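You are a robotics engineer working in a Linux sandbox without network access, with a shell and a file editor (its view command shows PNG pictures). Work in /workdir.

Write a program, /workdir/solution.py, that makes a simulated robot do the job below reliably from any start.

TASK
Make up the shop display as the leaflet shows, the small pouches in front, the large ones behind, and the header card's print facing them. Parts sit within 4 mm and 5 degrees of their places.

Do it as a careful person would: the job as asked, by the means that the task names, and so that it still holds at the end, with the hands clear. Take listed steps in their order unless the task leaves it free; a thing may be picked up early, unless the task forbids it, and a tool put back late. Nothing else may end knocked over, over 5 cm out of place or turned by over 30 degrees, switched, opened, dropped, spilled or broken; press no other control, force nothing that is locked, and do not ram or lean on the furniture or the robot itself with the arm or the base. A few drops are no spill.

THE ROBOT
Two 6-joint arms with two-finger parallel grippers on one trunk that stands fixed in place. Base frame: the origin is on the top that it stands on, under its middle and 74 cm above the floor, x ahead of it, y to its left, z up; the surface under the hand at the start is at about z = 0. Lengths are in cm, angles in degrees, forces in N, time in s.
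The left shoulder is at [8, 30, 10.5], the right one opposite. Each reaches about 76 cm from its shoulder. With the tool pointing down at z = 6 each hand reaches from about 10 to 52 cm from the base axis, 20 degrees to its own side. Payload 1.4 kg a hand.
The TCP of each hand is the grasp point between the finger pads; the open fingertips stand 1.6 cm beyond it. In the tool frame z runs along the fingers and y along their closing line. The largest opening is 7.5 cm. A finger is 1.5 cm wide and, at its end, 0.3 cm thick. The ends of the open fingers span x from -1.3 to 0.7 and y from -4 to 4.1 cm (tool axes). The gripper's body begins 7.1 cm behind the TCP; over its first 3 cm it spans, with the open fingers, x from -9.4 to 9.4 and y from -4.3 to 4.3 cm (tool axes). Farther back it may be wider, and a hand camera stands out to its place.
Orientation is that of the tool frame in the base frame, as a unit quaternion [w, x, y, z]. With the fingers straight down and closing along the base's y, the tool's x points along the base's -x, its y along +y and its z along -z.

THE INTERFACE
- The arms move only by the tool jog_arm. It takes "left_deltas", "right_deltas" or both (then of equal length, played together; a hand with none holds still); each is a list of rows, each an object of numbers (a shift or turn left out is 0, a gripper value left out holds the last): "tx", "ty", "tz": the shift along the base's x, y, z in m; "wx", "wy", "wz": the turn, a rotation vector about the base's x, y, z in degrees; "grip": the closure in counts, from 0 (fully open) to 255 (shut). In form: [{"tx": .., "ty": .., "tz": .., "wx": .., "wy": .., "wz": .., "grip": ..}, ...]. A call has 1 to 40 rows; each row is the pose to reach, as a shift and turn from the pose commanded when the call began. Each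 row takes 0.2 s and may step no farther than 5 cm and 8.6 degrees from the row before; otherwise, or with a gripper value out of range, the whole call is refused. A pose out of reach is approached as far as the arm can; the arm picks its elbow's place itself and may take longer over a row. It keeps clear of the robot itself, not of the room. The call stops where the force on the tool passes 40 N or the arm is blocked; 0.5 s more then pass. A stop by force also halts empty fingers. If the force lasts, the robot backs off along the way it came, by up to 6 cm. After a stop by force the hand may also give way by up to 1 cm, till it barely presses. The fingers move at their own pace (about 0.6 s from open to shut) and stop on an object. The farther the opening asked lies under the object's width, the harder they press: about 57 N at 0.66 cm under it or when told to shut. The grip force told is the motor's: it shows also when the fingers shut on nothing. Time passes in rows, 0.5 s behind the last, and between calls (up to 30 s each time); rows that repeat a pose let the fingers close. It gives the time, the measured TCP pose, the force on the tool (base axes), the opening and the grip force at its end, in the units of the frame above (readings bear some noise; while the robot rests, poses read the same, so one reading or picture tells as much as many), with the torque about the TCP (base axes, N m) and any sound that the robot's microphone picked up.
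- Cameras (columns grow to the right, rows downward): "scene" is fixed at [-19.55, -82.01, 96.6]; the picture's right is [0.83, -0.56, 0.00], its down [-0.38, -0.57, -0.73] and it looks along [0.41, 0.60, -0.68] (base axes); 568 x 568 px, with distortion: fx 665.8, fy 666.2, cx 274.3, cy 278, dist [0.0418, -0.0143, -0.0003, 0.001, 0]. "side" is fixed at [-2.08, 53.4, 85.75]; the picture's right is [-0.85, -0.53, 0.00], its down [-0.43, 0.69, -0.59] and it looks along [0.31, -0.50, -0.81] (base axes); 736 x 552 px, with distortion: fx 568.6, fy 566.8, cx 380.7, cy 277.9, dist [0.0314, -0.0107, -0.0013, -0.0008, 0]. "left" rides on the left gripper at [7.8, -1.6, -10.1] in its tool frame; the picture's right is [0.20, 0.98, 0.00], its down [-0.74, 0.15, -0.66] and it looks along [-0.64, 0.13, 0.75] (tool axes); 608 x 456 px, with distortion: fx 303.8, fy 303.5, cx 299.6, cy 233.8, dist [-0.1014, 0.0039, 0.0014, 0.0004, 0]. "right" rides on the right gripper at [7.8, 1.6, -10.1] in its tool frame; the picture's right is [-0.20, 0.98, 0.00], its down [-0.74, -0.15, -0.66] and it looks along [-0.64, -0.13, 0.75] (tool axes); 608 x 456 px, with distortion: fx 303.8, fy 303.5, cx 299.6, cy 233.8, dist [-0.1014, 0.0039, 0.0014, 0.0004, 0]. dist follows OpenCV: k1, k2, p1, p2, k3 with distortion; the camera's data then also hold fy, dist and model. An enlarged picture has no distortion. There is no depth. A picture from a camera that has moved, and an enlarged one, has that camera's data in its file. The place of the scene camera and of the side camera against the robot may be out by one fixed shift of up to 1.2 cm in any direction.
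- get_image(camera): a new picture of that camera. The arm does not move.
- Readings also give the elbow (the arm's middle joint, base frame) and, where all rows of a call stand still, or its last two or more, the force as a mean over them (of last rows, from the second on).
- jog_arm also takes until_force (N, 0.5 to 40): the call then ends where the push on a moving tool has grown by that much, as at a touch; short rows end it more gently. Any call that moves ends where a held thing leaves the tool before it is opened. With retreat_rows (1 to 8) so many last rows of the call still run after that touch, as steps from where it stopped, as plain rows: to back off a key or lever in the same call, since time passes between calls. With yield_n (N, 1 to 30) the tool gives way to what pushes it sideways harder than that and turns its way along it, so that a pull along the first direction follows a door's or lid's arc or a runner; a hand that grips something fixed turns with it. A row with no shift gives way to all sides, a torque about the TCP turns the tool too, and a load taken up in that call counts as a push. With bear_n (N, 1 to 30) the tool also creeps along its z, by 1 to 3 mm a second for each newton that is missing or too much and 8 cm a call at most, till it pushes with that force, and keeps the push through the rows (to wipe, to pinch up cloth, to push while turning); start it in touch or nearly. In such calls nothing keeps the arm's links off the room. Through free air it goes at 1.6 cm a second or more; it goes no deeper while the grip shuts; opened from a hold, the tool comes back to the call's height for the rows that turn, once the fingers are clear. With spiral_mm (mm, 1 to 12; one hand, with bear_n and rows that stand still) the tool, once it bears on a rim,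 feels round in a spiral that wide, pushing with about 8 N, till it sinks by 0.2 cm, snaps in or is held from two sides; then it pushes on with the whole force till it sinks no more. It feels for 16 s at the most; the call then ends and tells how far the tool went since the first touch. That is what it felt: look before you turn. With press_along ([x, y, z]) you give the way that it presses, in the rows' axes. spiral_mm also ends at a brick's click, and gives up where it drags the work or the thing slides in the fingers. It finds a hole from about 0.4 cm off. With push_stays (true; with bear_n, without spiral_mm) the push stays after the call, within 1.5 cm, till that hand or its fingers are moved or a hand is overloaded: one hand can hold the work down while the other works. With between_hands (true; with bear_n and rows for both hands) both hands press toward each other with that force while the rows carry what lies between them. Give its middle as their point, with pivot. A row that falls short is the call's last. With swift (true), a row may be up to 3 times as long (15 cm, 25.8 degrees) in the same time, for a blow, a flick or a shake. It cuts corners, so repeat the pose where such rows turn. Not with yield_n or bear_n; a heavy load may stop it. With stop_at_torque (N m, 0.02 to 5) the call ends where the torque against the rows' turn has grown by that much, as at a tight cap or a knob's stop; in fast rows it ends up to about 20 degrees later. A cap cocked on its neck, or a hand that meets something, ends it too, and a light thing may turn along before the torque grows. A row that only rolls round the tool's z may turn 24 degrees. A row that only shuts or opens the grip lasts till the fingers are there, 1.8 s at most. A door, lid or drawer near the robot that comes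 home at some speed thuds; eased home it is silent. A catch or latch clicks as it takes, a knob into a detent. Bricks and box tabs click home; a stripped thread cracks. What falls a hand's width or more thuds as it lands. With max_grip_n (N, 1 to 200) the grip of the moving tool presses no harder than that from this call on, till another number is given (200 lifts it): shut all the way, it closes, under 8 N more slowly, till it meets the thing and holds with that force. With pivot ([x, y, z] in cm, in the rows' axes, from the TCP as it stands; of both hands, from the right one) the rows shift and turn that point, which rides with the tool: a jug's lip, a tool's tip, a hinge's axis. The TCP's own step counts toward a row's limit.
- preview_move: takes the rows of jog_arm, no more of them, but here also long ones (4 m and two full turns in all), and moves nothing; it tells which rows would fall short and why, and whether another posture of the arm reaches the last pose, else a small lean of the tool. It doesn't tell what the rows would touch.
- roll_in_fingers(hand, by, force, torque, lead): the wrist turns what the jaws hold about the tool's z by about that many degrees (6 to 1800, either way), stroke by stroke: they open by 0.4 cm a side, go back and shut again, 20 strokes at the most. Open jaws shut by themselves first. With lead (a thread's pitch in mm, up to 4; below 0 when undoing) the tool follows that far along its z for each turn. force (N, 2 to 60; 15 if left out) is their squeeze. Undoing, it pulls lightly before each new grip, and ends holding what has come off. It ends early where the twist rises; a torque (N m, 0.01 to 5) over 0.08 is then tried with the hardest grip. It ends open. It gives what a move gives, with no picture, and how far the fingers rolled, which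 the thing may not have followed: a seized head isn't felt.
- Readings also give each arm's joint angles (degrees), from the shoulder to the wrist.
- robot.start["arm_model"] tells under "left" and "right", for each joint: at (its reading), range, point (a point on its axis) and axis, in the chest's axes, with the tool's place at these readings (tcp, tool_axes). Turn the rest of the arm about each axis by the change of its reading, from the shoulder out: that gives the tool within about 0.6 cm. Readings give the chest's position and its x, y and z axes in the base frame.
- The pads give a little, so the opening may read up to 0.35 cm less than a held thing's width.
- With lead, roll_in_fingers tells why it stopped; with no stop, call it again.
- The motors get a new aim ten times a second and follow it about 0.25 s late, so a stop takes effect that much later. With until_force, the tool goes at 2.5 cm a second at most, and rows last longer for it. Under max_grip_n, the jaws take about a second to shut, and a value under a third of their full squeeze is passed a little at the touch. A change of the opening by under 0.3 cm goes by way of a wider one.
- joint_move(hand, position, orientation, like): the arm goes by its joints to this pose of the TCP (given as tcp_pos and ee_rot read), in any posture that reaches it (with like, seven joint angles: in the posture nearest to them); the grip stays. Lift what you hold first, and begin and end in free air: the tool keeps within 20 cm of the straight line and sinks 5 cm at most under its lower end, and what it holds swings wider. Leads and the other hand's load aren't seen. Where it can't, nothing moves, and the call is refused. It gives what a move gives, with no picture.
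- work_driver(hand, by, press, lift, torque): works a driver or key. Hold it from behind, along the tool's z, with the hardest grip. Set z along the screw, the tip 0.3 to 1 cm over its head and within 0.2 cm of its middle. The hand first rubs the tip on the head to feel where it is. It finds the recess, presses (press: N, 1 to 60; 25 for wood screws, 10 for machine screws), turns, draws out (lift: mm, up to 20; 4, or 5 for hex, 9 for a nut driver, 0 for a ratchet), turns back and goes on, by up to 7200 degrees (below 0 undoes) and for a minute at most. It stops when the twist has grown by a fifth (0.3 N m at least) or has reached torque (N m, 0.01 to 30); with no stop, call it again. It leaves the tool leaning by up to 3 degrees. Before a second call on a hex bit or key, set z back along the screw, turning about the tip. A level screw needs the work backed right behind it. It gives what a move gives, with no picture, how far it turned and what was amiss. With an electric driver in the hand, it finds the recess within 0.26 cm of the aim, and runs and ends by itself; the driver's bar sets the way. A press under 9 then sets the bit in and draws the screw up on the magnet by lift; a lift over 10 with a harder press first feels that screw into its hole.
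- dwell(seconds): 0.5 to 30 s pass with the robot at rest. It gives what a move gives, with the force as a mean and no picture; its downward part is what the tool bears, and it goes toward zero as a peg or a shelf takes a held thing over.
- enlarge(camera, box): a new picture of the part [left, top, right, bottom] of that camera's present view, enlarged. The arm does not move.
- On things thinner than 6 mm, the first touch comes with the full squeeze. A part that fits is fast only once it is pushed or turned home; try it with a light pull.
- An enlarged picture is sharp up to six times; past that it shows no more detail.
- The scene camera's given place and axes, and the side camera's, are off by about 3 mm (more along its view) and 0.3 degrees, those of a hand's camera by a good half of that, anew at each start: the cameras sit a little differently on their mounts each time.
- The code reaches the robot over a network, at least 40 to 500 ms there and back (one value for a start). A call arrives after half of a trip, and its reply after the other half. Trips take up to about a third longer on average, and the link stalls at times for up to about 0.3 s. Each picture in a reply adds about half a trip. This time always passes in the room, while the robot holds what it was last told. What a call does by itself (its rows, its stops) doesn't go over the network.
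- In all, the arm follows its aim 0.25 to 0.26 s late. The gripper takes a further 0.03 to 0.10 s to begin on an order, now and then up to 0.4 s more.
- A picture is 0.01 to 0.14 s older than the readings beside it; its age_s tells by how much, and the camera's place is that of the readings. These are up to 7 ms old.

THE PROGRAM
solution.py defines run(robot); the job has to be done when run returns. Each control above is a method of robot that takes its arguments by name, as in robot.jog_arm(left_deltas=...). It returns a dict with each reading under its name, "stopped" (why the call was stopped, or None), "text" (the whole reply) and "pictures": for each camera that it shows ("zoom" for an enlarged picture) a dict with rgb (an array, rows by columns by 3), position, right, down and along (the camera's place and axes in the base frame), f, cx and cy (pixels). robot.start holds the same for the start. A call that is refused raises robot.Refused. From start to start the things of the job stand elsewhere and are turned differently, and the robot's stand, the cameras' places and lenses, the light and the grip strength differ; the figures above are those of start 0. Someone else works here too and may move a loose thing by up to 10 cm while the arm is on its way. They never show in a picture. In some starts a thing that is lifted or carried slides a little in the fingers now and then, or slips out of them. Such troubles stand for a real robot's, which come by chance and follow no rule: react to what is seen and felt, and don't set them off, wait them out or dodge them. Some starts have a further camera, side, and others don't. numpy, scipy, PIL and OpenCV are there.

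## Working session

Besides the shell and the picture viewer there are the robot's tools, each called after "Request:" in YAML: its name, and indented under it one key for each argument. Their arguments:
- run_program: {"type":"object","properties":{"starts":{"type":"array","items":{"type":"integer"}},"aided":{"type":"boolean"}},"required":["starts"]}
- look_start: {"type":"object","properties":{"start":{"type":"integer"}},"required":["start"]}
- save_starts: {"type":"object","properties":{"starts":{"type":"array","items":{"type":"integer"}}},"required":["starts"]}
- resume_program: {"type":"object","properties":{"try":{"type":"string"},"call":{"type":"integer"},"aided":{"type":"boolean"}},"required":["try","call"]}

Start 0 reads:
t: 0.0
left_tcp_pos: [39.35, 29.73, 11.03]
left_ee_rot: [-0.025, 0.0, 1.0, -0.001]
left_wrist_force: [0.1, -1.0, 1.1]
left_moment: [0.03, 0.02, 0.05]
left_opening: 7.49
left_gripper_force: 0.2
left_joint angles: [0.4, 26.4, 0.0, 75.9, 80.6, 89.9, 0.4]
left_elbow: [19.67, 30.14, 34.17]
right_tcp_pos: [39.96, -29.66, 12.08]
right_ee_rot: [-0.007, 0.001, 1.0, 0.003]
right_wrist_force: [-0.8, 0.1, -1.2]
right_moment: [0.03, -0.02, -0.03]
right_opening: 7.5
right_gripper_force: 0.0
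right_joint angles: [0.3, 25.9, 0.0, 73.8, 81.1, 89.6, 0.4]
right_elbow: [19.57, -29.81, 34.16]
chest position: [-0.0, -0.01, 10.5]
chest axes: [[1.0, 0.0, 0.0], [0.0, 1.0, 0.0], [0.0, 0.0, 1.0]]
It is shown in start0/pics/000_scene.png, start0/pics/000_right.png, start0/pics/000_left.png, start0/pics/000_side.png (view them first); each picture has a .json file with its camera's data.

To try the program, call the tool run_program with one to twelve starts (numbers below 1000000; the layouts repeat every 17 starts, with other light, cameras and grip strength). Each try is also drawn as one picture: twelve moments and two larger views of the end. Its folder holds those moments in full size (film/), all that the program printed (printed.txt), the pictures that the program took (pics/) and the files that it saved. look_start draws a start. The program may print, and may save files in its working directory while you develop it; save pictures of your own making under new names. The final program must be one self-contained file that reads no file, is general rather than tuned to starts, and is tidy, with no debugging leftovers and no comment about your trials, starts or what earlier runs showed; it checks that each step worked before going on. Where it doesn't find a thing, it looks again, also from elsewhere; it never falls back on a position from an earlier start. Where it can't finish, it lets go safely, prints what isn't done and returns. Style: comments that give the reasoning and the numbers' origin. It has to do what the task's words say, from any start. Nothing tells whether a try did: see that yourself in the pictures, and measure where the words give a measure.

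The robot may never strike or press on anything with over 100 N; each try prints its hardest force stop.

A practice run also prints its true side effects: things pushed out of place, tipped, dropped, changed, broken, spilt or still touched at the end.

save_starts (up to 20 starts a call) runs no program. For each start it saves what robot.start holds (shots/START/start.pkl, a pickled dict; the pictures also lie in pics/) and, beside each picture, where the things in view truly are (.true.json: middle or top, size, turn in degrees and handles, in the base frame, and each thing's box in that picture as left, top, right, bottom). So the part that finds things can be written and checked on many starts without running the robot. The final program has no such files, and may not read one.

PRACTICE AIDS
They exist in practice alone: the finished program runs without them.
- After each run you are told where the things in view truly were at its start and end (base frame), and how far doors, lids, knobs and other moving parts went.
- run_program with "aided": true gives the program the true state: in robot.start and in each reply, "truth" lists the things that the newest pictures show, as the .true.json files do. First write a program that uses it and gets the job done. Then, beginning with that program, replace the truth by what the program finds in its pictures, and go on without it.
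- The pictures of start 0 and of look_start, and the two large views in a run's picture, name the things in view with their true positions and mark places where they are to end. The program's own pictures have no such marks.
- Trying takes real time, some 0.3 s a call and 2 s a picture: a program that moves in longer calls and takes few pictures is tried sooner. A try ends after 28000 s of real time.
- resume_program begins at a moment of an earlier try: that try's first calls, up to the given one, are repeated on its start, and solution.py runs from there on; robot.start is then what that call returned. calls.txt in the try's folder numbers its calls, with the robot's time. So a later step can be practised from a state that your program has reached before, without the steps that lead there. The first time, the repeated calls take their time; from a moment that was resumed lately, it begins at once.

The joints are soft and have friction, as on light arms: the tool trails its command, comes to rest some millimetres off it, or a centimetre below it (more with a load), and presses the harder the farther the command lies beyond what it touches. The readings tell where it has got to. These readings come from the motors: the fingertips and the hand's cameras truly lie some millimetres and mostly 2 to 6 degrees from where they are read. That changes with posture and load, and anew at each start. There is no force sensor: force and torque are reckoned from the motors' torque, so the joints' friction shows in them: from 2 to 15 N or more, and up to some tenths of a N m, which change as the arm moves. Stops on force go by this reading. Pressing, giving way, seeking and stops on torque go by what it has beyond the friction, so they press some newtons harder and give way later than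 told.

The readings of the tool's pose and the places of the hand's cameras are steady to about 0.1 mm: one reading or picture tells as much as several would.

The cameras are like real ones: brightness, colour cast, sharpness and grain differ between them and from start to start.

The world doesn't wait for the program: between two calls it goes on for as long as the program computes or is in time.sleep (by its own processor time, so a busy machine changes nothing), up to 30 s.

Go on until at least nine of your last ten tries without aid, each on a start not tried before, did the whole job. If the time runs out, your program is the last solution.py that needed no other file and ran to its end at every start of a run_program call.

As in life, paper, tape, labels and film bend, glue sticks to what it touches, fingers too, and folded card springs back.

```bash
cd /workdir; ls -laR . | head -50; cat start0/pics/*.json; nproc; free -g; python -V
```

```text
.:
total 16
drwxr-xr-x  4 agent agent 4096 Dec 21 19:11 .
drwxr-xr-x 22 root  root  4096 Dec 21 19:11 ..
drwxr-xr-x  2 agent agent 4096 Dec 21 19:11 pics
drwxr-xr-x  3 agent agent 4096 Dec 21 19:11 start0

./pics:
total 8
drwxr-xr-x 2 agent agent 4096 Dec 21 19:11 .
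drwxr-xr-x 4 agent agent 4096 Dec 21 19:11 ..

./start0:
total 12
drwxr-xr-x 3 agent agent 4096 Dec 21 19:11 .
drwxr-xr-x 4 agent agent 4096 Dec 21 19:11 ..
drwxr-xr-x 2 agent agent 4096 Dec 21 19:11 pics

./start0/pics:
total 1696
drwxr-xr-x 2 agent agent   4096 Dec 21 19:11 .
drwxr-xr-x 3 agent agent   4096 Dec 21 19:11 ..
-rw-r--r-- 1 agent agent    273 Jan  1  1970 000_left.json
-rw-r--r-- 1 agent agent 357078 Jan  1  1970 000_left.png
-rw-r--r-- 1 agent agent    273 Jan  1  1970 000_right.json
-rw-r--r-- 1 agent agent 334093 Jan  1  1970 000_right.png
-rw-r--r-- 1 agent agent    273 Jan  1  1970 000_scene.json
-rw-r--r-- 1 agent agent 447198 Jan  1  1970 000_scene.png
-rw-r--r-- 1 agent agent    275 Jan  1  1970 000_side.json
-rw-r--r-- 1 agent agent 565057 Jan  1  1970 000_side.png
{"position": [32.08, 28.15, 21.64], "right": [-0.2025, 0.9793, 0.0086], "down": [0.7713, 0.1541, 0.6176], "along": [0.6034, 0.1317, -0.7865], "f": 303.8, "cx": 299.6, "cy": 233.8, "fy": 303.5, "dist": [-0.1014, 0.0039, 0.0014, 0.0004, 0], "model": "radial", "age_s": 0.028}{"position": [32.35, -28.08, 22.46], "right": [0.2064, 0.9784, 0.0035], "down": [0.7477, -0.16, 0.6445], "along": [0.6312, -0.1304, -0.7646], "f": 303.8, "cx": 299.6, "cy": 233.8, "fy": 303.5, "dist": [-0.1014, 0.0039, 0.0014, 0.0004, 0], "model": "radial", "age_s": 0.026}{"position": [-19.55, -82.01, 96.6], "right": [0.827, -0.5622, 0.0], "down": [-0.3842, -0.5651, -0.7301], "along": [0.4105, 0.6038, -0.6834], "f": 665.8, "cx": 274.3, "cy": 278.0, "fy": 666.2, "dist": [0.0418, -0.0143, -0.0003, 0.001, 0], "model": "radial", "age_s": 0.029}{"position": [-2.08, 53.4, 85.75], "right": [-0.8496, -0.5275, 0.0], "down": [-0.4256, 0.6855, -0.5908], "along": [0.3116, -0.5019, -0.8069], "f": 568.6, "cx": 380.7, "cy": 277.9, "fy":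 566.8, "dist": [0.0314, -0.0107, -0.0013, -0.0008, 0], "model": "radial", "age_s": 0.029}2
               total        used        free      shared  buff/cache   available
Mem:               3           0           3           0           0           3
Swap:              0           0           0
Python 3.13.15
```

View /workdir/start0/pics/000_scene.png

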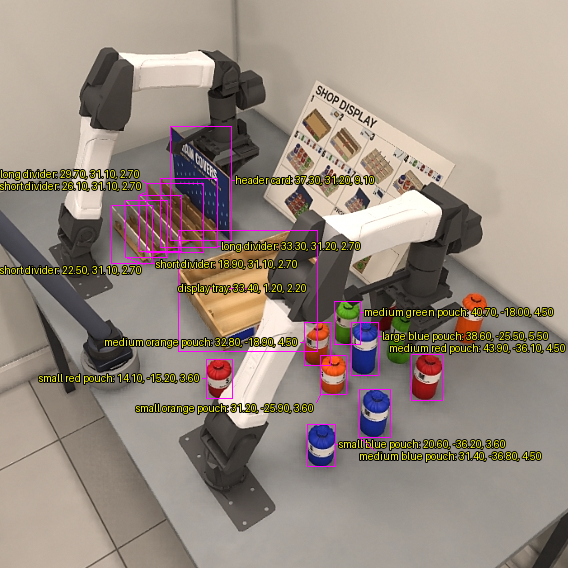

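View /workdir/start0/pics/000_side.png

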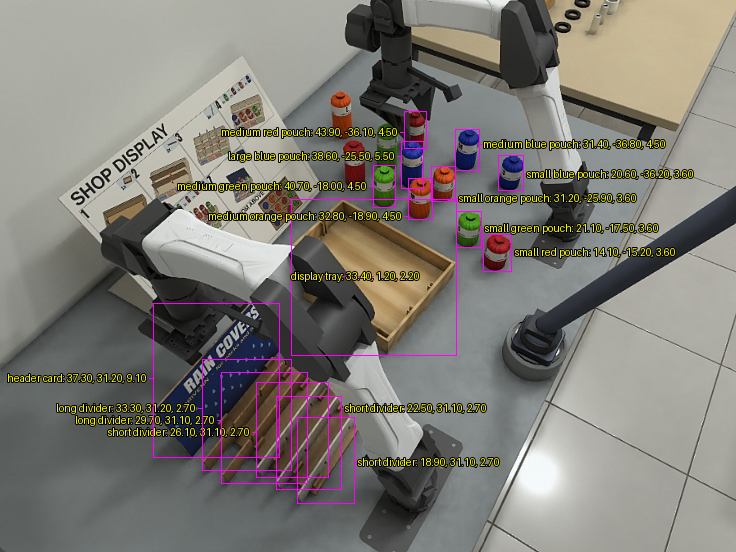

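View /workdir/start0/pics/000_left.png

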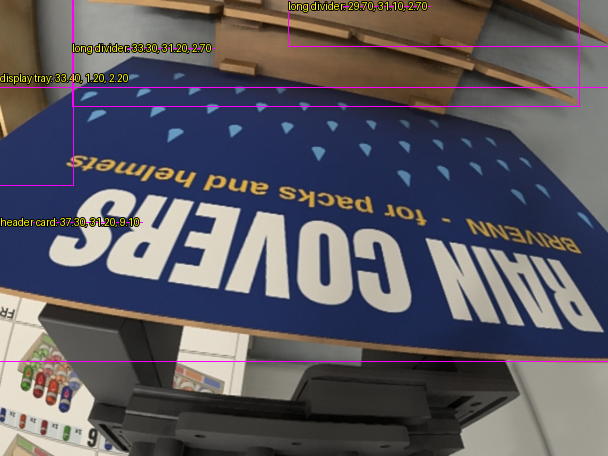

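View /workdir/start0/pics/000_right.png

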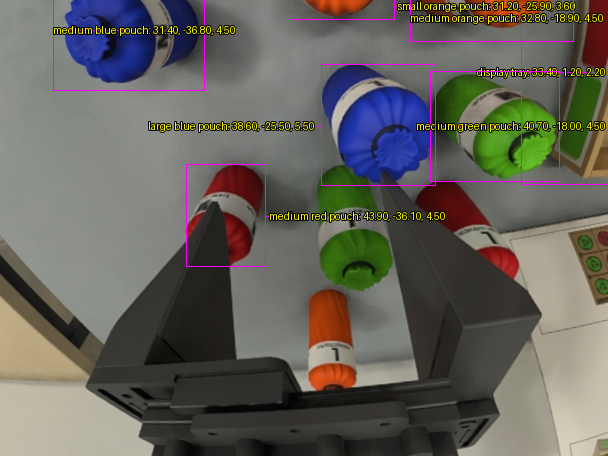

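Request:
save_starts:
  starts: [0,1,2,3,4,5,6,7,8,9,10,11,12,13,14,15,16]

```text
shots/0: start.pkl, pics/000_scene.true.json, pics/000_right.true.json, pics/000_left.true.json, pics/000_side.true.json
shots/1: start.pkl, pics/000_scene.true.json, pics/000_right.true.json, pics/000_left.true.json, pics/000_side.true.json
shots/2: start.pkl, pics/000_scene.true.json, pics/000_right.true.json, pics/000_left.true.json, pics/000_side.true.json
shots/3: start.pkl, pics/000_scene.true.json, pics/000_right.true.json, pics/000_left.true.json, pics/000_side.true.json
shots/4: start.pkl, pics/000_scene.true.json, pics/000_right.true.json, pics/000_left.true.json, pics/000_side.true.json
shots/5: start.pkl, pics/000_scene.true.json, pics/000_right.true.json, pics/000_left.true.json, pics/000_side.true.json
shots/6: start.pkl, pics/000_scene.true.json, pics/000_right.true.json, pics/000_left.true.json, pics/000_side.true.json
shots/7: start.pkl, pics/000_scene.true.json, pics/000_right.true.json, pics/000_left.true.json, pics/000_side.true.json
shots/8: start.pkl, pics/000_scene.true.json, pics/000_right.true.json, pics/000_left.true.json, pics/000_side.true.json
shots/9: start.pkl, pics/000_scene.true.json, pics/000_right.true.json, pics/000_left.true.json, pics/000_side.true.json
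shots/10: start.pkl, pics/000_scene.true.json, pics/000_right.true.json, pics/000_left.true.json, pics/000_side.true.json
shots/11: start.pkl, pics/000_scene.true.json, pics/000_right.true.json, pics/000_left.true.json, pics/000_side.true.json
shots/12: start.pkl, pics/000_scene.true.json, pics/000_right.true.json, pics/000_left.true.json, pics/000_side.true.json
shots/13: start.pkl, pics/000_scene.true.json, pics/000_right.true.json, pics/000_left.true.json, pics/000_side.true.json
shots/14: start.pkl, pics/000_scene.true.json, pics/000_right.true.json, pics/000_left.true.json, pics/000_side.true.json
shots/15: start.pkl, pics/000_scene.true.json, pics/000_right.true.json, pics/000_left.true.json, pics/000_side.true.json
shots/16: start.pkl, pics/000_scene.true.json, pics/000_right.true.json, pics/000_left.true.json, pics/000_side.true.json
```

```bash
cd /workdir; ls -R shots/0; cat shots/0/pics/000_scene.true.json; echo; python -c "
import pickle
d=pickle.load(open('shots/0/start.pkl','rb'))
for k,v in d.items():
    if k=='pictures':
        for c,p in v.items(): print(c,{a:(b if a!='rgb' else b.shape) for a,b in p.items()})
    else: print(k,v)
"; pip list 2>/dev/null
```

```text
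shots/0:
pics
start.pkl

shots/0/pics:
000_left.json
000_left.png
000_left.true.json
000_right.json
000_right.png
000_right.true.json
000_scene.json
000_scene.png
000_scene.true.json
000_side.json
000_side.png
000_side.true.json
{"time_s": 0.0, "things": [{"name": "display tray", "centre": [33.4, 1.2, 2.2], "size": [26.8, 20.9, 4.4], "yaw": -5.0, "tilt": 0, "foot_top_z": [0.0, 4.4], "box": [178, 230, 317, 351]}, {"name": "short divider", "centre": [18.9, 31.1, 2.7], "size": [18.8, 0.3, 3.8], "yaw": -90.0, "tilt": 0, "foot_top_z": [0.8, 4.6], "box": [111, 205, 152, 263]}, {"name": "short divider", "centre": [22.5, 31.1, 2.7], "size": [18.8, 0.3, 3.8], "yaw": -90.0, "tilt": 0, "foot_top_z": [0.8, 4.6], "box": [125, 200, 167, 257]}, {"name": "short divider", "centre": [26.1, 31.1, 2.7], "size": [18.8, 0.3, 3.8], "yaw": -90.0, "tilt": 0, "foot_top_z": [0.8, 4.6], "box": [139, 195, 181, 251]}, {"name": "long divider", "centre": [29.7, 31.1, 2.7], "size": [25.4, 0.3, 3.8], "yaw": -90.0, "tilt": 0, "foot_top_z": [0.8, 4.6], "box": [146, 183, 203, 252]}, {"name": "long divider", "centre": [33.3, 31.2, 2.7], "size": [25.4, 0.3, 3.8], "yaw": -90.0, "tilt": 0, "foot_top_z": [0.8, 4.6], "box": [160, 178, 217, 247]}, {"name": "header card", "centre": [37.3, 31.2, 9.1], "size": [25.2, 0.3, 16.5], "yaw": -90.0, "tilt": 3, "foot_top_z": [0.8, 17.3], "box": [170, 126, 231, 240]}, {"name": "small blue pouch", "centre": [20.6, -36.2, 3.6], "size": [4.4, 4.4, 7.2], "yaw": -84.0, "tilt": 0, "foot_top_z": [0.0, 7.2], "box": [307, 424, 335, 466]}, {"name": "small orange pouch", "centre": [31.2, -25.9, 3.6], "size": [4.4, 4.4, 7.2], "yaw": -100.0, "tilt": 0, "foot_top_z": [0.0, 7.2], "box": [320, 355, 346, 394]}, {"name": "small red pouch", "centre": [14.1, -15.2, 3.6], "size": [4.4, 4.4, 7.2],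 "yaw": -110.0, "tilt": 0, "foot_top_z": [0.0, 7.2], "box": [206, 359, 232, 398]}, {"name": "small green pouch", "centre": [21.1, -17.5, 3.6], "size": [4.4, 4.4, 7.2], "yaw": -93.0, "tilt": 0, "foot_top_z": [0.0, 7.2]}, {"name": "medium blue pouch", "centre": [31.4, -36.8, 4.5], "size": [4.4, 4.4, 9.0], "yaw": -81.0, "tilt": 0, "foot_top_z": [0.0, 9.0], "box": [359, 389, 390, 437]}, {"name": "medium orange pouch", "centre": [32.8, -18.9, 4.5], "size": [4.4, 4.4, 9.0], "yaw": -77.0, "tilt": 0, "foot_top_z": [0.0, 9.0], "box": [304, 322, 330, 365]}, {"name": "medium red pouch", "centre": [43.9, -36.1, 4.5], "size": [4.4, 4.4, 9.0], "yaw": -74.0, "tilt": 0, "foot_top_z": [0.0, 9.0], "box": [411, 354, 442, 400]}, {"name": "medium green pouch", "centre": [40.7, -18.0, 4.5], "size": [4.4, 4.4, 9.0], "yaw": -87.0, "tilt": 0, "foot_top_z": [0.0, 9.0], "box": [334, 301, 360, 344]}, {"name": "large blue pouch", "centre": [38.6, -25.5, 5.5], "size": [4.4, 4.4, 10.8], "yaw": -89.0, "tilt": 3, "foot_top_z": [0.0, 11.0], "box": [351, 322, 378, 375]}]}
stopped None
text t: 0.0
left_tcp_pos: [39.35, 29.73, 11.03]
left_ee_rot: [-0.025, 0.0, 1.0, -0.001]
left_wrist_force: [0.1, -1.0, 1.1]
left_moment: [0.03, 0.02, 0.05]
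left_opening: 7.49
left_gripper_force: 0.2
left_joint angles: [0.4, 26.4, 0.0, 75.9, 80.6, 89.9, 0.4]
left_elbow: [19.67, 30.14, 34.17]
right_tcp_pos: [39.96, -29.66, 12.08]
right_ee_rot: [-0.007, 0.001, 1.0, 0.003]
right_wrist_force: [-0.8, 0.1, -1.2]
right_moment: [0.03, -0.02, -0.03]
right_opening: 7.5
right_gripper_force: 0.0
right_joint angles: [0.3, 25.9, 0.0, 73.8, 81.1, 89.6, 0.4]
right_elbow: [19.57, -29.81, 34.16]
chest position: [-0.0, -0.01, 10.5]
chest axes: [[1.0, 0.0, 0.0], [0.0, 1.0, 0.0], [0.0, 0.0, 1.0]]
t 0.0
left_tcp_pos [39.35, 29.73, 11.03]
left_ee_rot [-0.025, 0.0, 1.0, -0.001]
left_wrist_force [0.1, -1.0, 1.1]
left_moment [0.03, 0.02, 0.05]
left_opening 7.49
left_gripper_force 0.2
left_joint angles [0.4, 26.4, 0.0, 75.9, 80.6, 89.9, 0.4]
left_elbow [19.67, 30.14, 34.17]
right_tcp_pos [39.96, -29.66, 12.08]
right_ee_rot [-0.007, 0.001, 1.0, 0.003]
right_wrist_force [-0.8, 0.1, -1.2]
right_moment [0.03, -0.02, -0.03]
right_opening 7.5
right_gripper_force 0.0
right_joint angles [0.3, 25.9, 0.0, 73.8, 81.1, 89.6, 0.4]
right_elbow [19.57, -29.81, 34.16]
chest position [-0.0, -0.01, 10.5]
chest axes [[1.0, 0.0, 0.0], [0.0, 1.0, 0.0], [0.0, 0.0, 1.0]]
scene {'position': array([-19.55, -82.01,  96.6 ]), 'right': array([ 0.827 , -0.5622,  0.    ]), 'down': array([-0.3842, -0.5651, -0.7301]), 'along': array([ 0.4105,  0.6038, -0.6834]), 'f': 665.8, 'cx': 274.3, 'cy': 278.0, 'fy': 666.2, 'dist': array([ 0.0418, -0.0143, -0.0003,  0.001 ,  0.    ]), 'model': 'radial', 'age_s': 0.029, 'rgb': (568, 568, 3)}
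right {'position': array([ 32.35, -28.08,  22.46]), 'right': array([0.2064, 0.9784, 0.0035]), 'down': array([ 0.7477, -0.16  ,  0.6445]), 'along': array([ 0.6312, -0.1304, -0.7646]), 'f': 303.8, 'cx': 299.6, 'cy': 233.8, 'fy': 303.5, 'dist': array([-0.1014,  0.0039,  0.0014,  0.0004,  0.    ]), 'model': 'radial', 'age_s': 0.026, 'rgb': (456, 608, 3)}
left {'position': array([32.08, 28.15, 21.64]), 'right': array([-0.2025,  0.9793,  0.0086]), 'down': array([0.7713, 0.1541, 0.6176]), 'along': array([ 0.6034,  0.1317, -0.7865]), 'f': 303.8, 'cx': 299.6, 'cy': 233.8, 'fy': 303.5, 'dist': array([-0.1014,  0.0039,  0.0014,  0.0004,  0.    ]), 'model': 'radial', 'age_s': 0.028, 'rgb': (456, 608, 3)}
side {'position': array([-2.08, 53.4 , 85.75]), 'right': array([-0.8496, -0.5275,  0.    ]), 'down': array([-0.4256,  0.6855, -0.5908]), 'along': array([ 0.3116, -0.5019, -0.8069]), 'f': 568.6, 'cx': 380.7, 'cy': 277.9, 'fy': 566.8, 'dist': array([ 0.0314, -0.0107, -0.0013, -0.0008,  0.    ]), 'model': 'radial', 'age_s': 0.029, 'rgb': (552, 736, 3)}
arm_model {'left': {'at': [0.37, 26.41, 0.0, 75.86, 80.64, 89.92, 0.41], 'range': [[-148.0, 173.0], [-88.0, 118.0], [0.0, 0.0], [2.0, 175.0], [-88.0, 88.0], [2.0, 178.0], [-118.0, 118.0]], 'point': [[6.0, 30.0, -4.09], [8.0, 29.98, 0.0], [8.0, 29.98, 0.0], [19.74, 29.91, 23.65], [44.96, 29.74, 24.3], [48.53, 29.72, 16.71], [44.4, 29.74, 13.39]], 'axis': [[0.0, 0.0, -1.0], [0.0065, 1.0, 0.0], [0.0, 0.0, 0.0], [0.0065, 1.0, 0.0], [0.0065, 1.0, 0.0], [0.9987, -0.0065, -0.0509], [0.0509, 0.0011, 0.9987]], 'slides': [False, False, False, False, False, False, False], 'tcp': [39.34, 29.73, 0.53], 'tool_axes': [[-0.9987, -0.0007, 0.0509], [-0.0008, 1.0, -0.001], [-0.0509, -0.0011, -0.9987]]}, 'right': {'at': [0.3, 25.89, 0.0, 73.81, 81.12, 89.56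, 0.43], 'range': [[-148.0, 173.0], [-88.0, 118.0], [0.0, 0.0], [2.0, 175.0], [-88.0, 88.0], [2.0, 178.0], [-118.0, 118.0]], 'point': [[6.0, -30.0, -4.09], [8.0, -29.99, 0.0], [8.0, -29.99, 0.0], [19.53, -29.93, 23.75], [44.69, -29.79, 25.54], [48.53, -29.78, 18.09], [44.53, -29.77, 14.61]], 'axis': [[0.0, 0.0, 1.0], [-0.0052, 1.0, 0.0], [0.0, 0.0, 0.0], [-0.0052, 1.0, 0.0], [-0.0052, 1.0, 0.0], [-0.9999, -0.0052, 0.0142], [-0.0142, 0.0076, -0.9999]], 'slides': [False, False, False, False, False, False, False], 'tcp': [39.95, -29.66, 1.58], 'tool_axes': [[-0.9999, 0.0022, 0.0143], [0.0023, 1.0, 0.0076], [-0.0142, 0.0076, -0.9999]]}}
```

```bash
cd /workdir; mkdir -p w; cat > w/mont.py <<'E'
import cv2, numpy as np, sys
def mont(files, cols, out, scale=1.0, labels=None):
    ims=[cv2.imread(f) if isinstance(f,str) else f for f in files]
    ims=[cv2.resize(i,None,fx=scale,fy=scale,interpolation=cv2.INTER_AREA if scale<1 else cv2.INTER_CUBIC) for i in ims]
    H=max(i.shape[0] for i in ims);W=max(i.shape[1] for i in ims)
    rows=(len(ims)+cols-1)//cols
    M=np.zeros((rows*H,cols*W,3),np.uint8)
    for k,i in enumerate(ims):
        r,c=divmod(k,cols); M[r*H:r*H+i.shape[0],c*W:c*W+i.shape[1]]=i
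        lab=labels[k] if labels else (files[k] if isinstance(files[k],str) else str(k))
        cv2.putText(M,str(lab)[-30:],(c*W+3,r*H+14),0,0.5,(0,255,255),1)
    cv2.imwrite(out,M)
if __name__=='__main__':
    mont(sys.argv[4:],int(sys.argv[2]),sys.argv[1],float(sys.argv[3]))
E
python w/mont.py w/a.png 3 1 shots/{0,1,2,3,4,5}/pics/000_scene.png; python w/mont.py w/b.png 3 1 shots/{6,7,8,9,10,11}/pics/000_scene.png;  python w/mont.py w/c.png 3 1 shots/{12,13,14,15,16}/pics/000_scene.png
python - <<'E'
import json,glob
for s in range(17):
    T={}
    for f in sorted(glob.glob(f'/workdir/shots/{s}/pics/*.true.json')):
        for t in json.load(open(f))['things']:
            T[(t['name'],tuple(t['centre']))]=t
    print('--',s)
    for k,t in sorted(T.items()):
        if 'pouch' in t['name'] and s>2: continue
        print('  ',t['name'],t['centre'],t['size'],t['yaw'],t['tilt'],t['foot_top_z'], {a:b for a,b in t.items() if a not in ('name','centre','size','yaw','tilt','foot_top_z','box')} or '')
E
```

```text
-- 0
   display tray [33.4, 1.2, 2.2] [26.8, 20.9, 4.4] -5.0 0 [0.0, 4.4] 
   header card [37.3, 31.2, 9.1] [25.2, 0.3, 16.5] -90.0 3 [0.8, 17.3] 
   large blue pouch [38.6, -25.5, 5.5] [4.4, 4.4, 10.8] -89.0 3 [0.0, 11.0] 
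   long divider [29.7, 31.1, 2.7] [25.4, 0.3, 3.8] -90.0 0 [0.8, 4.6] 
   long divider [33.3, 31.2, 2.7] [25.4, 0.3, 3.8] -90.0 0 [0.8, 4.6] 
   medium blue pouch [31.4, -36.8, 4.5] [4.4, 4.4, 9.0] -81.0 0 [0.0, 9.0] 
   medium green pouch [40.7, -18.0, 4.5] [4.4, 4.4, 9.0] -87.0 0 [0.0, 9.0] 
   medium orange pouch [32.8, -18.9, 4.5] [4.4, 4.4, 9.0] -77.0 0 [0.0, 9.0] 
   medium red pouch [43.9, -36.1, 4.5] [4.4, 4.4, 9.0] -74.0 0 [0.0, 9.0] 
   short divider [18.9, 31.1, 2.7] [18.8, 0.3, 3.8] -90.0 0 [0.8, 4.6] 
   short divider [22.5, 31.1, 2.7] [18.8, 0.3, 3.8] -90.0 0 [0.8, 4.6] 
   short divider [26.1, 31.1, 2.7] [18.8, 0.3, 3.8] -90.0 0 [0.8, 4.6] 
   small blue pouch [20.6, -36.2, 3.6] [4.4, 4.4, 7.2] -84.0 0 [0.0, 7.2] 
   small green pouch [21.1, -17.5, 3.6] [4.4, 4.4, 7.2] -93.0 0 [0.0, 7.2] 
   small orange pouch [31.2, -25.9, 3.6] [4.4, 4.4, 7.2] -100.0 0 [0.0, 7.2] 
   small red pouch [14.1, -15.2, 3.6] [4.4, 4.4, 7.2] -110.0 0 [0.0, 7.2] 
-- 1
   display tray [30.4, 11.6, 2.2] [26.8, 20.9, 4.4] 92.0 0 [0.0, 4.4] 
   header card [37.8, 40.3, 9.0] [25.2, 0.3, 16.5] -88.0 3 [0.8, 17.3] 
   large blue pouch [40.3, -15.6, 5.4] [4.4, 4.4, 10.8] -84.0 0 [0.0, 10.8] 
   long divider [30.1, 40.1, 2.7] [25.4, 0.3, 3.8] -88.0 0 [0.8, 4.6] 
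   long divider [33.7, 40.2, 2.7] [25.4, 0.3, 3.8] -88.0 0 [0.8, 4.6] 
   medium blue pouch [32.0, -27.1, 4.5] [4.4, 4.4, 9.0] -91.0 0 [0.0, 9.0] 
   medium green pouch [40.6, -6.6, 4.5] [4.4, 4.4, 9.0] -69.0 0 [0.0, 9.0] 
   medium orange pouch [32.5, -7.1, 4.5] [4.4, 4.4, 9.0] -61.0 0 [0.0, 9.0] 
   medium red pouch [38.7, -23.6, 4.5] [4.4, 4.4, 9.0] -69.0 0 [0.0, 9.0] 
   short divider [19.3, 39.7, 2.7] [18.8, 0.3, 3.8] -88.0 0 [0.8, 4.6] 
   short divider [22.9, 39.8, 2.7] [18.8, 0.3, 3.8] -88.0 0 [0.8, 4.6] 
   short divider [26.5, 40.0, 2.7] [18.8, 0.3, 3.8] -88.0 0 [0.8, 4.6] 
   small blue pouch [22.2, -24.4, 3.6] [4.4, 4.4, 7.2] -96.0 0 [0.0, 7.2] 
   small green pouch [25.2, -16.8, 3.6] [4.4, 4.4, 7.2] -53.0 0 [0.0, 7.2] 
   small orange pouch [32.7, -16.4, 3.6] [4.4, 4.4, 7.2] -79.0 0 [0.0, 7.2] 
   small red pouch [21.3, -8.2, 3.6] [4.4, 4.4, 7.2] -129.0 0 [0.0, 7.2] 
-- 2
   display tray [31.9, 12.6, 2.2] [26.8, 20.9, 4.4] -96.0 0 [0.0, 4.4] 
   header card [44.7, 47.7, 9.1] [25.2, 0.3, 16.5] -73.0 3 [0.8, 17.3] 
   large blue pouch [41.0, -17.2, 5.4] [4.4, 4.4, 10.8] -90.0 0 [0.0, 10.8] 
   long divider [37.5, 45.4, 2.7] [25.4, 0.3, 3.8] -73.0 0 [0.8, 4.6] 
   long divider [40.9, 46.5, 2.7] [25.4, 0.3, 3.8] -73.0 0 [0.8, 4.6] 
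   medium blue pouch [32.3, -28.7, 4.5] [4.4, 4.4, 9.0] -91.0 0 [0.0, 9.0] 
   medium green pouch [39.1, -5.7, 4.5] [4.4, 4.4, 9.0] -90.0 0 [0.0, 9.0] 
   medium orange pouch [31.8, -7.3, 4.5] [4.4, 4.4, 9.0] -59.0 0 [0.0, 9.0] 
   medium red pouch [39.5, -27.0, 4.5] [4.4, 4.4, 9.0] -74.0 0 [0.0, 9.0] 
   short divider [27.2, 42.2, 2.7] [18.8, 0.3, 3.8] -73.0 0 [0.8, 4.6] 
   short divider [30.6, 43.2, 2.7] [18.8, 0.3, 3.8] -73.0 0 [0.8, 4.6] 
   short divider [34.1, 44.3, 2.7] [18.8, 0.3, 3.8] -73.0 0 [0.8, 4.6] 
   small blue pouch [13.3, -18.9, 3.6] [4.4, 4.4, 7.2] -78.0 0 [0.0, 7.2] 
   small green pouch [24.5, -14.9, 3.6] [4.4, 4.4, 7.2] -79.0 0 [0.0, 7.2] 
   small orange pouch [31.8, -20.7, 3.6] [4.4, 4.4, 7.2] -51.0 0 [0.0, 7.2] 
   small red pouch [15.9, 0.8, 3.6] [4.4, 4.4, 7.2] -103.0 0 [0.0, 7.2] 
-- 3
   display tray [31.7, 10.0, 2.2] [26.8, 20.9, 4.4] -175.0 0 [0.0, 4.4] 
   header card [37.6, 42.5, 9.1] [25.2, 0.3, 16.5] -93.0 3 [0.8, 17.3] 
   long divider [30.0, 42.9, 2.7] [25.4, 0.3, 3.8] -93.0 0 [0.8, 4.6] 
   long divider [33.6, 42.7, 2.7] [25.4, 0.3, 3.8] -93.0 0 [0.8, 4.6] 
   short divider [19.2, 43.5, 2.7] [18.8, 0.3, 3.8] -93.0 0 [0.8, 4.6] 
   short divider [22.8, 43.3, 2.7] [18.8, 0.3, 3.8] -93.0 0 [0.8, 4.6] 
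   short divider [26.4, 43.1, 2.7] [18.8, 0.3, 3.8] -93.0 0 [0.8, 4.6] 
-- 4
   display tray [28.6, 23.7, 2.2] [26.8, 20.9, 4.4] 179.0 0 [0.0, 4.4] 
   header card [32.2, 50.8, 9.1] [25.2, 0.3, 16.5] -115.0 3 [0.8, 17.3] 
   long divider [25.4, 53.9, 2.7] [25.4, 0.3, 3.8] -115.0 0 [0.8, 4.6] 
   long divider [28.6, 52.4, 2.7] [25.4, 0.3, 3.8] -115.0 0 [0.8, 4.6] 
   short divider [15.6, 58.4, 2.7] [18.8, 0.3, 3.8] -115.0 0 [0.8, 4.6] 
   short divider [18.8, 56.9, 2.7] [18.8, 0.3, 3.8] -115.0 0 [0.8, 4.6] 
   short divider [22.1, 55.4, 2.7] [18.8, 0.3, 3.8] -115.0 0 [0.8, 4.6] 
-- 5
   display tray [33.9, 7.4, 2.2] [26.8, 20.9, 4.4] -87.0 0 [0.0, 4.4] 
   header card [35.8, 42.4, 9.0] [25.2, 0.3, 16.5] -74.0 4 [0.8, 17.3] 
   long divider [28.4, 40.2, 2.7] [25.4, 0.3, 3.8] -74.0 0 [0.8, 4.6] 
   long divider [31.8, 41.2, 2.7] [25.4, 0.3, 3.8] -74.0 0 [0.8, 4.6] 
   short divider [18.0, 37.1, 2.7] [18.8, 0.3, 3.8] -74.0 0 [0.8, 4.6] 
   short divider [21.4, 38.1, 2.7] [18.8, 0.3, 3.8] -74.0 0 [0.8, 4.6] 
   short divider [24.9, 39.2, 2.7] [18.8, 0.3, 3.8] -74.0 0 [0.8, 4.6] 
-- 6
   display tray [30.3, 2.8, 2.2] [26.8, 20.9, 4.4] -94.0 0 [0.0, 4.4] 
   header card [37.2, 32.4, 9.1] [25.2, 0.3, 16.5] -81.0 3 [0.8, 17.3] 
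   long divider [29.7, 31.3, 2.7] [25.4, 0.3, 3.8] -81.0 0 [0.8, 4.6] 
   long divider [33.3, 31.8, 2.7] [25.4, 0.3, 3.8] -81.0 0 [0.8, 4.6] 
   short divider [19.1, 29.7, 2.7] [18.8, 0.3, 3.8] -81.0 0 [0.8, 4.6] 
   short divider [22.6, 30.2, 2.7] [18.8, 0.3, 3.8] -81.0 0 [0.8, 4.6] 
   short divider [26.2, 30.8, 2.7] [18.8, 0.3, 3.8] -81.0 0 [0.8, 4.6] 
-- 7
   display tray [36.0, 20.6, 2.2] [26.8, 20.9, 4.4] -47.0 0 [0.0, 4.4] 
   header card [66.4, 35.7, 9.1] [25.2, 0.3, 16.5] -142.0 3 [0.8, 17.3] 
   long divider [61.8, 41.7, 2.7] [25.4, 0.3, 3.8] -142.0 0 [0.8, 4.6] 
   long divider [64.0, 38.8, 2.7] [25.4, 0.3, 3.8] -142.0 0 [0.8, 4.6] 
   short divider [55.2, 50.2, 2.7] [18.8, 0.3, 3.8] -142.0 0 [0.8, 4.6] 
   short divider [57.4, 47.4, 2.7] [18.8, 0.3, 3.8] -142.0 0 [0.8, 4.6] 
   short divider [59.6, 44.5, 2.7] [18.8, 0.3, 3.8] -142.0 0 [0.8, 4.6] 
-- 8
   display tray [32.5, 0.8, 2.2] [26.8, 20.9, 4.4] -91.0 0 [0.0, 4.4] 
   header card [37.4, 35.0, 9.1] [25.2, 0.3, 16.5] -73.0 3 [0.8, 17.3] 
   long divider [30.1, 32.8, 2.7] [25.4, 0.3, 3.8] -73.0 0 [0.8, 4.6] 
   long divider [33.6, 33.8, 2.7] [25.4, 0.3, 3.8] -73.0 0 [0.8, 4.6] 
   short divider [19.8, 29.6, 2.7] [18.8, 0.3, 3.8] -73.0 0 [0.8, 4.6] 
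   short divider [23.3, 30.6, 2.7] [18.8, 0.3, 3.8] -73.0 0 [0.8, 4.6] 
   short divider [26.7, 31.7, 2.7] [18.8, 0.3, 3.8] -73.0 0 [0.8, 4.6] 
-- 9
   display tray [30.8, 4.2, 2.2] [26.8, 20.9, 4.4] -7.0 0 [0.0, 4.4] 
   header card [34.4, 31.4, 9.1] [25.2, 0.3, 16.5] -88.0 3 [0.8, 17.3] 
   long divider [26.9, 31.1, 2.7] [25.4, 0.3, 3.8] -88.0 0 [0.8, 4.6] 
   long divider [30.5, 31.3, 2.7] [25.4, 0.3, 3.8] -88.0 0 [0.8, 4.6] 
   short divider [16.1, 30.7, 2.7] [18.8, 0.3, 3.8] -88.0 0 [0.8, 4.6] 
   short divider [19.7, 30.8, 2.7] [18.8, 0.3, 3.8] -88.0 0 [0.8, 4.6] 
   short divider [23.3, 31.0, 2.7] [18.8, 0.3, 3.8] -88.0 0 [0.8, 4.6] 
-- 10
   display tray [29.5, 5.8, 2.2] [26.8, 20.9, 4.4] -163.0 0 [0.0, 4.4] 
   header card [33.8, 41.9, 9.1] [25.2, 0.3, 16.5] -82.0 3 [0.8, 17.3] 
   long divider [26.3, 40.8, 2.7] [25.4, 0.3, 3.8] -82.0 0 [0.8, 4.6] 
   long divider [29.9, 41.4, 2.7] [25.4, 0.3, 3.8] -82.0 0 [0.8, 4.6] 
   short divider [15.6, 39.3, 2.7] [18.8, 0.3, 3.8] -82.0 0 [0.8, 4.6] 
   short divider [19.2, 39.8, 2.7] [18.8, 0.3, 3.8] -82.0 0 [0.8, 4.6] 
   short divider [22.7, 40.3, 2.7] [18.8, 0.3, 3.8] -82.0 0 [0.8, 4.6] 
-- 11
   display tray [30.9, 1.3, 2.2] [26.8, 20.9, 4.4] -86.0 0 [0.0, 4.4] 
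   header card [37.2, 36.4, 9.1] [25.2, 0.3, 16.5] -74.0 3 [0.8, 17.3] 
   long divider [30.0, 34.4, 2.7] [25.4, 0.3, 3.8] -74.0 0 [0.8, 4.6] 
   long divider [33.4, 35.4, 2.7] [25.4, 0.3, 3.8] -74.0 0 [0.8, 4.6] 
   short divider [19.6, 31.4, 2.7] [18.8, 0.3, 3.8] -74.0 0 [0.8, 4.6] 
   short divider [23.0, 32.4, 2.7] [18.8, 0.3, 3.8] -74.0 0 [0.8, 4.6] 
   short divider [26.5, 33.4, 2.7] [18.8, 0.3, 3.8] -74.0 0 [0.8, 4.6] 
-- 12
   display tray [31.0, 1.7, 2.2] [26.8, 20.9, 4.4] 154.0 0 [0.0, 4.4] 
   header card [36.1, 33.3, 9.1] [25.2, 0.3, 16.5] -77.0 3 [0.8, 17.3] 
   long divider [28.7, 31.6, 2.7] [25.4, 0.3, 3.8] -77.0 0 [0.8, 4.6] 
   long divider [32.3, 32.4, 2.7] [25.4, 0.3, 3.8] -77.0 0 [0.8, 4.6] 
   short divider [18.2, 29.2, 2.7] [18.8, 0.3, 3.8] -77.0 0 [0.8, 4.6] 
   short divider [21.7, 30.0, 2.7] [18.8, 0.3, 3.8] -77.0 0 [0.8, 4.6] 
   short divider [25.2, 30.8, 2.7] [18.8, 0.3, 3.8] -77.0 0 [0.8, 4.6] 
-- 13
   display tray [38.2, 20.7, 2.2] [26.8, 20.9, 4.4] -89.0 0 [0.0, 4.4] 
   header card [27.9, 56.9, 9.1] [25.2, 0.3, 16.5] -58.0 3 [0.8, 17.3] 
   long divider [21.5, 52.9, 2.7] [25.4, 0.3, 3.8] -58.0 0 [0.8, 4.6] 
   long divider [24.6, 54.8, 2.7] [25.4, 0.3, 3.8] -58.0 0 [0.8, 4.6] 
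   short divider [12.4, 47.1, 2.7] [18.8, 0.3, 3.8] -58.0 0 [0.8, 4.6] 
   short divider [15.4, 49.1, 2.7] [18.8, 0.3, 3.8] -58.0 0 [0.8, 4.6] 
   short divider [18.5, 51.0, 2.7] [18.8, 0.3, 3.8] -58.0 0 [0.8, 4.6] 
-- 14
   display tray [27.7, 20.8, 2.2] [26.8, 20.9, 4.4] 9.0 0 [0.0, 4.4] 
   header card [31.1, 48.1, 9.1] [25.2, 0.3, 16.5] -111.0 3 [0.8, 17.3] 
   long divider [24.0, 50.8, 2.7] [25.4, 0.3, 3.8] -111.0 0 [0.8, 4.6] 
   long divider [27.4, 49.5, 2.7] [25.4, 0.3, 3.8] -111.0 0 [0.8, 4.6] 
   short divider [14.0, 54.7, 2.7] [18.8, 0.3, 3.8] -111.0 0 [0.8, 4.6] 
   short divider [17.3, 53.4, 2.7] [18.8, 0.3, 3.8] -111.0 0 [0.8, 4.6] 
   short divider [20.7, 52.1, 2.7] [18.8, 0.3, 3.8] -111.0 0 [0.8, 4.6] 
-- 15
   display tray [33.2, 22.5, 2.2] [26.8, 20.9, 4.4] -85.0 0 [0.0, 4.4] 
   header card [37.8, 54.9, 9.1] [25.2, 0.3, 16.5] -71.0 3 [0.8, 17.3] 
   long divider [30.6, 52.4, 2.7] [25.4, 0.3, 3.8] -71.0 0 [0.8, 4.6] 
   long divider [34.0, 53.6, 2.7] [25.4, 0.3, 3.8] -71.0 0 [0.8, 4.6] 
   short divider [20.4, 48.8, 2.7] [18.8, 0.3, 3.8] -71.0 0 [0.8, 4.6] 
   short divider [23.8, 50.0, 2.7] [18.8, 0.3, 3.8] -71.0 0 [0.8, 4.6] 
   short divider [27.2, 51.2, 2.7] [18.8, 0.3, 3.8] -71.0 0 [0.8, 4.6] 
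-- 16
   display tray [31.8, 12.4, 2.2] [26.8, 20.9, 4.4] -166.0 0 [0.0, 4.4] 
   header card [45.5, 46.0, 9.1] [25.2, 0.3, 16.5] -83.0 3 [0.8, 17.3] 
   long divider [38.0, 45.2, 2.7] [25.4, 0.3, 3.8] -83.0 0 [0.8, 4.6] 
   long divider [41.6, 45.6, 2.7] [25.4, 0.3, 3.8] -83.0 0 [0.8, 4.6] 
   short divider [27.3, 44.0, 2.7] [18.8, 0.3, 3.8] -83.0 0 [0.8, 4.6] 
   short divider [30.9, 44.4, 2.7] [18.8, 0.3, 3.8] -83.0 0 [0.8, 4.6] 
   short divider [34.4, 44.8, 2.7] [18.8, 0.3, 3.8] -83.0 0 [0.8, 4.6] 
```

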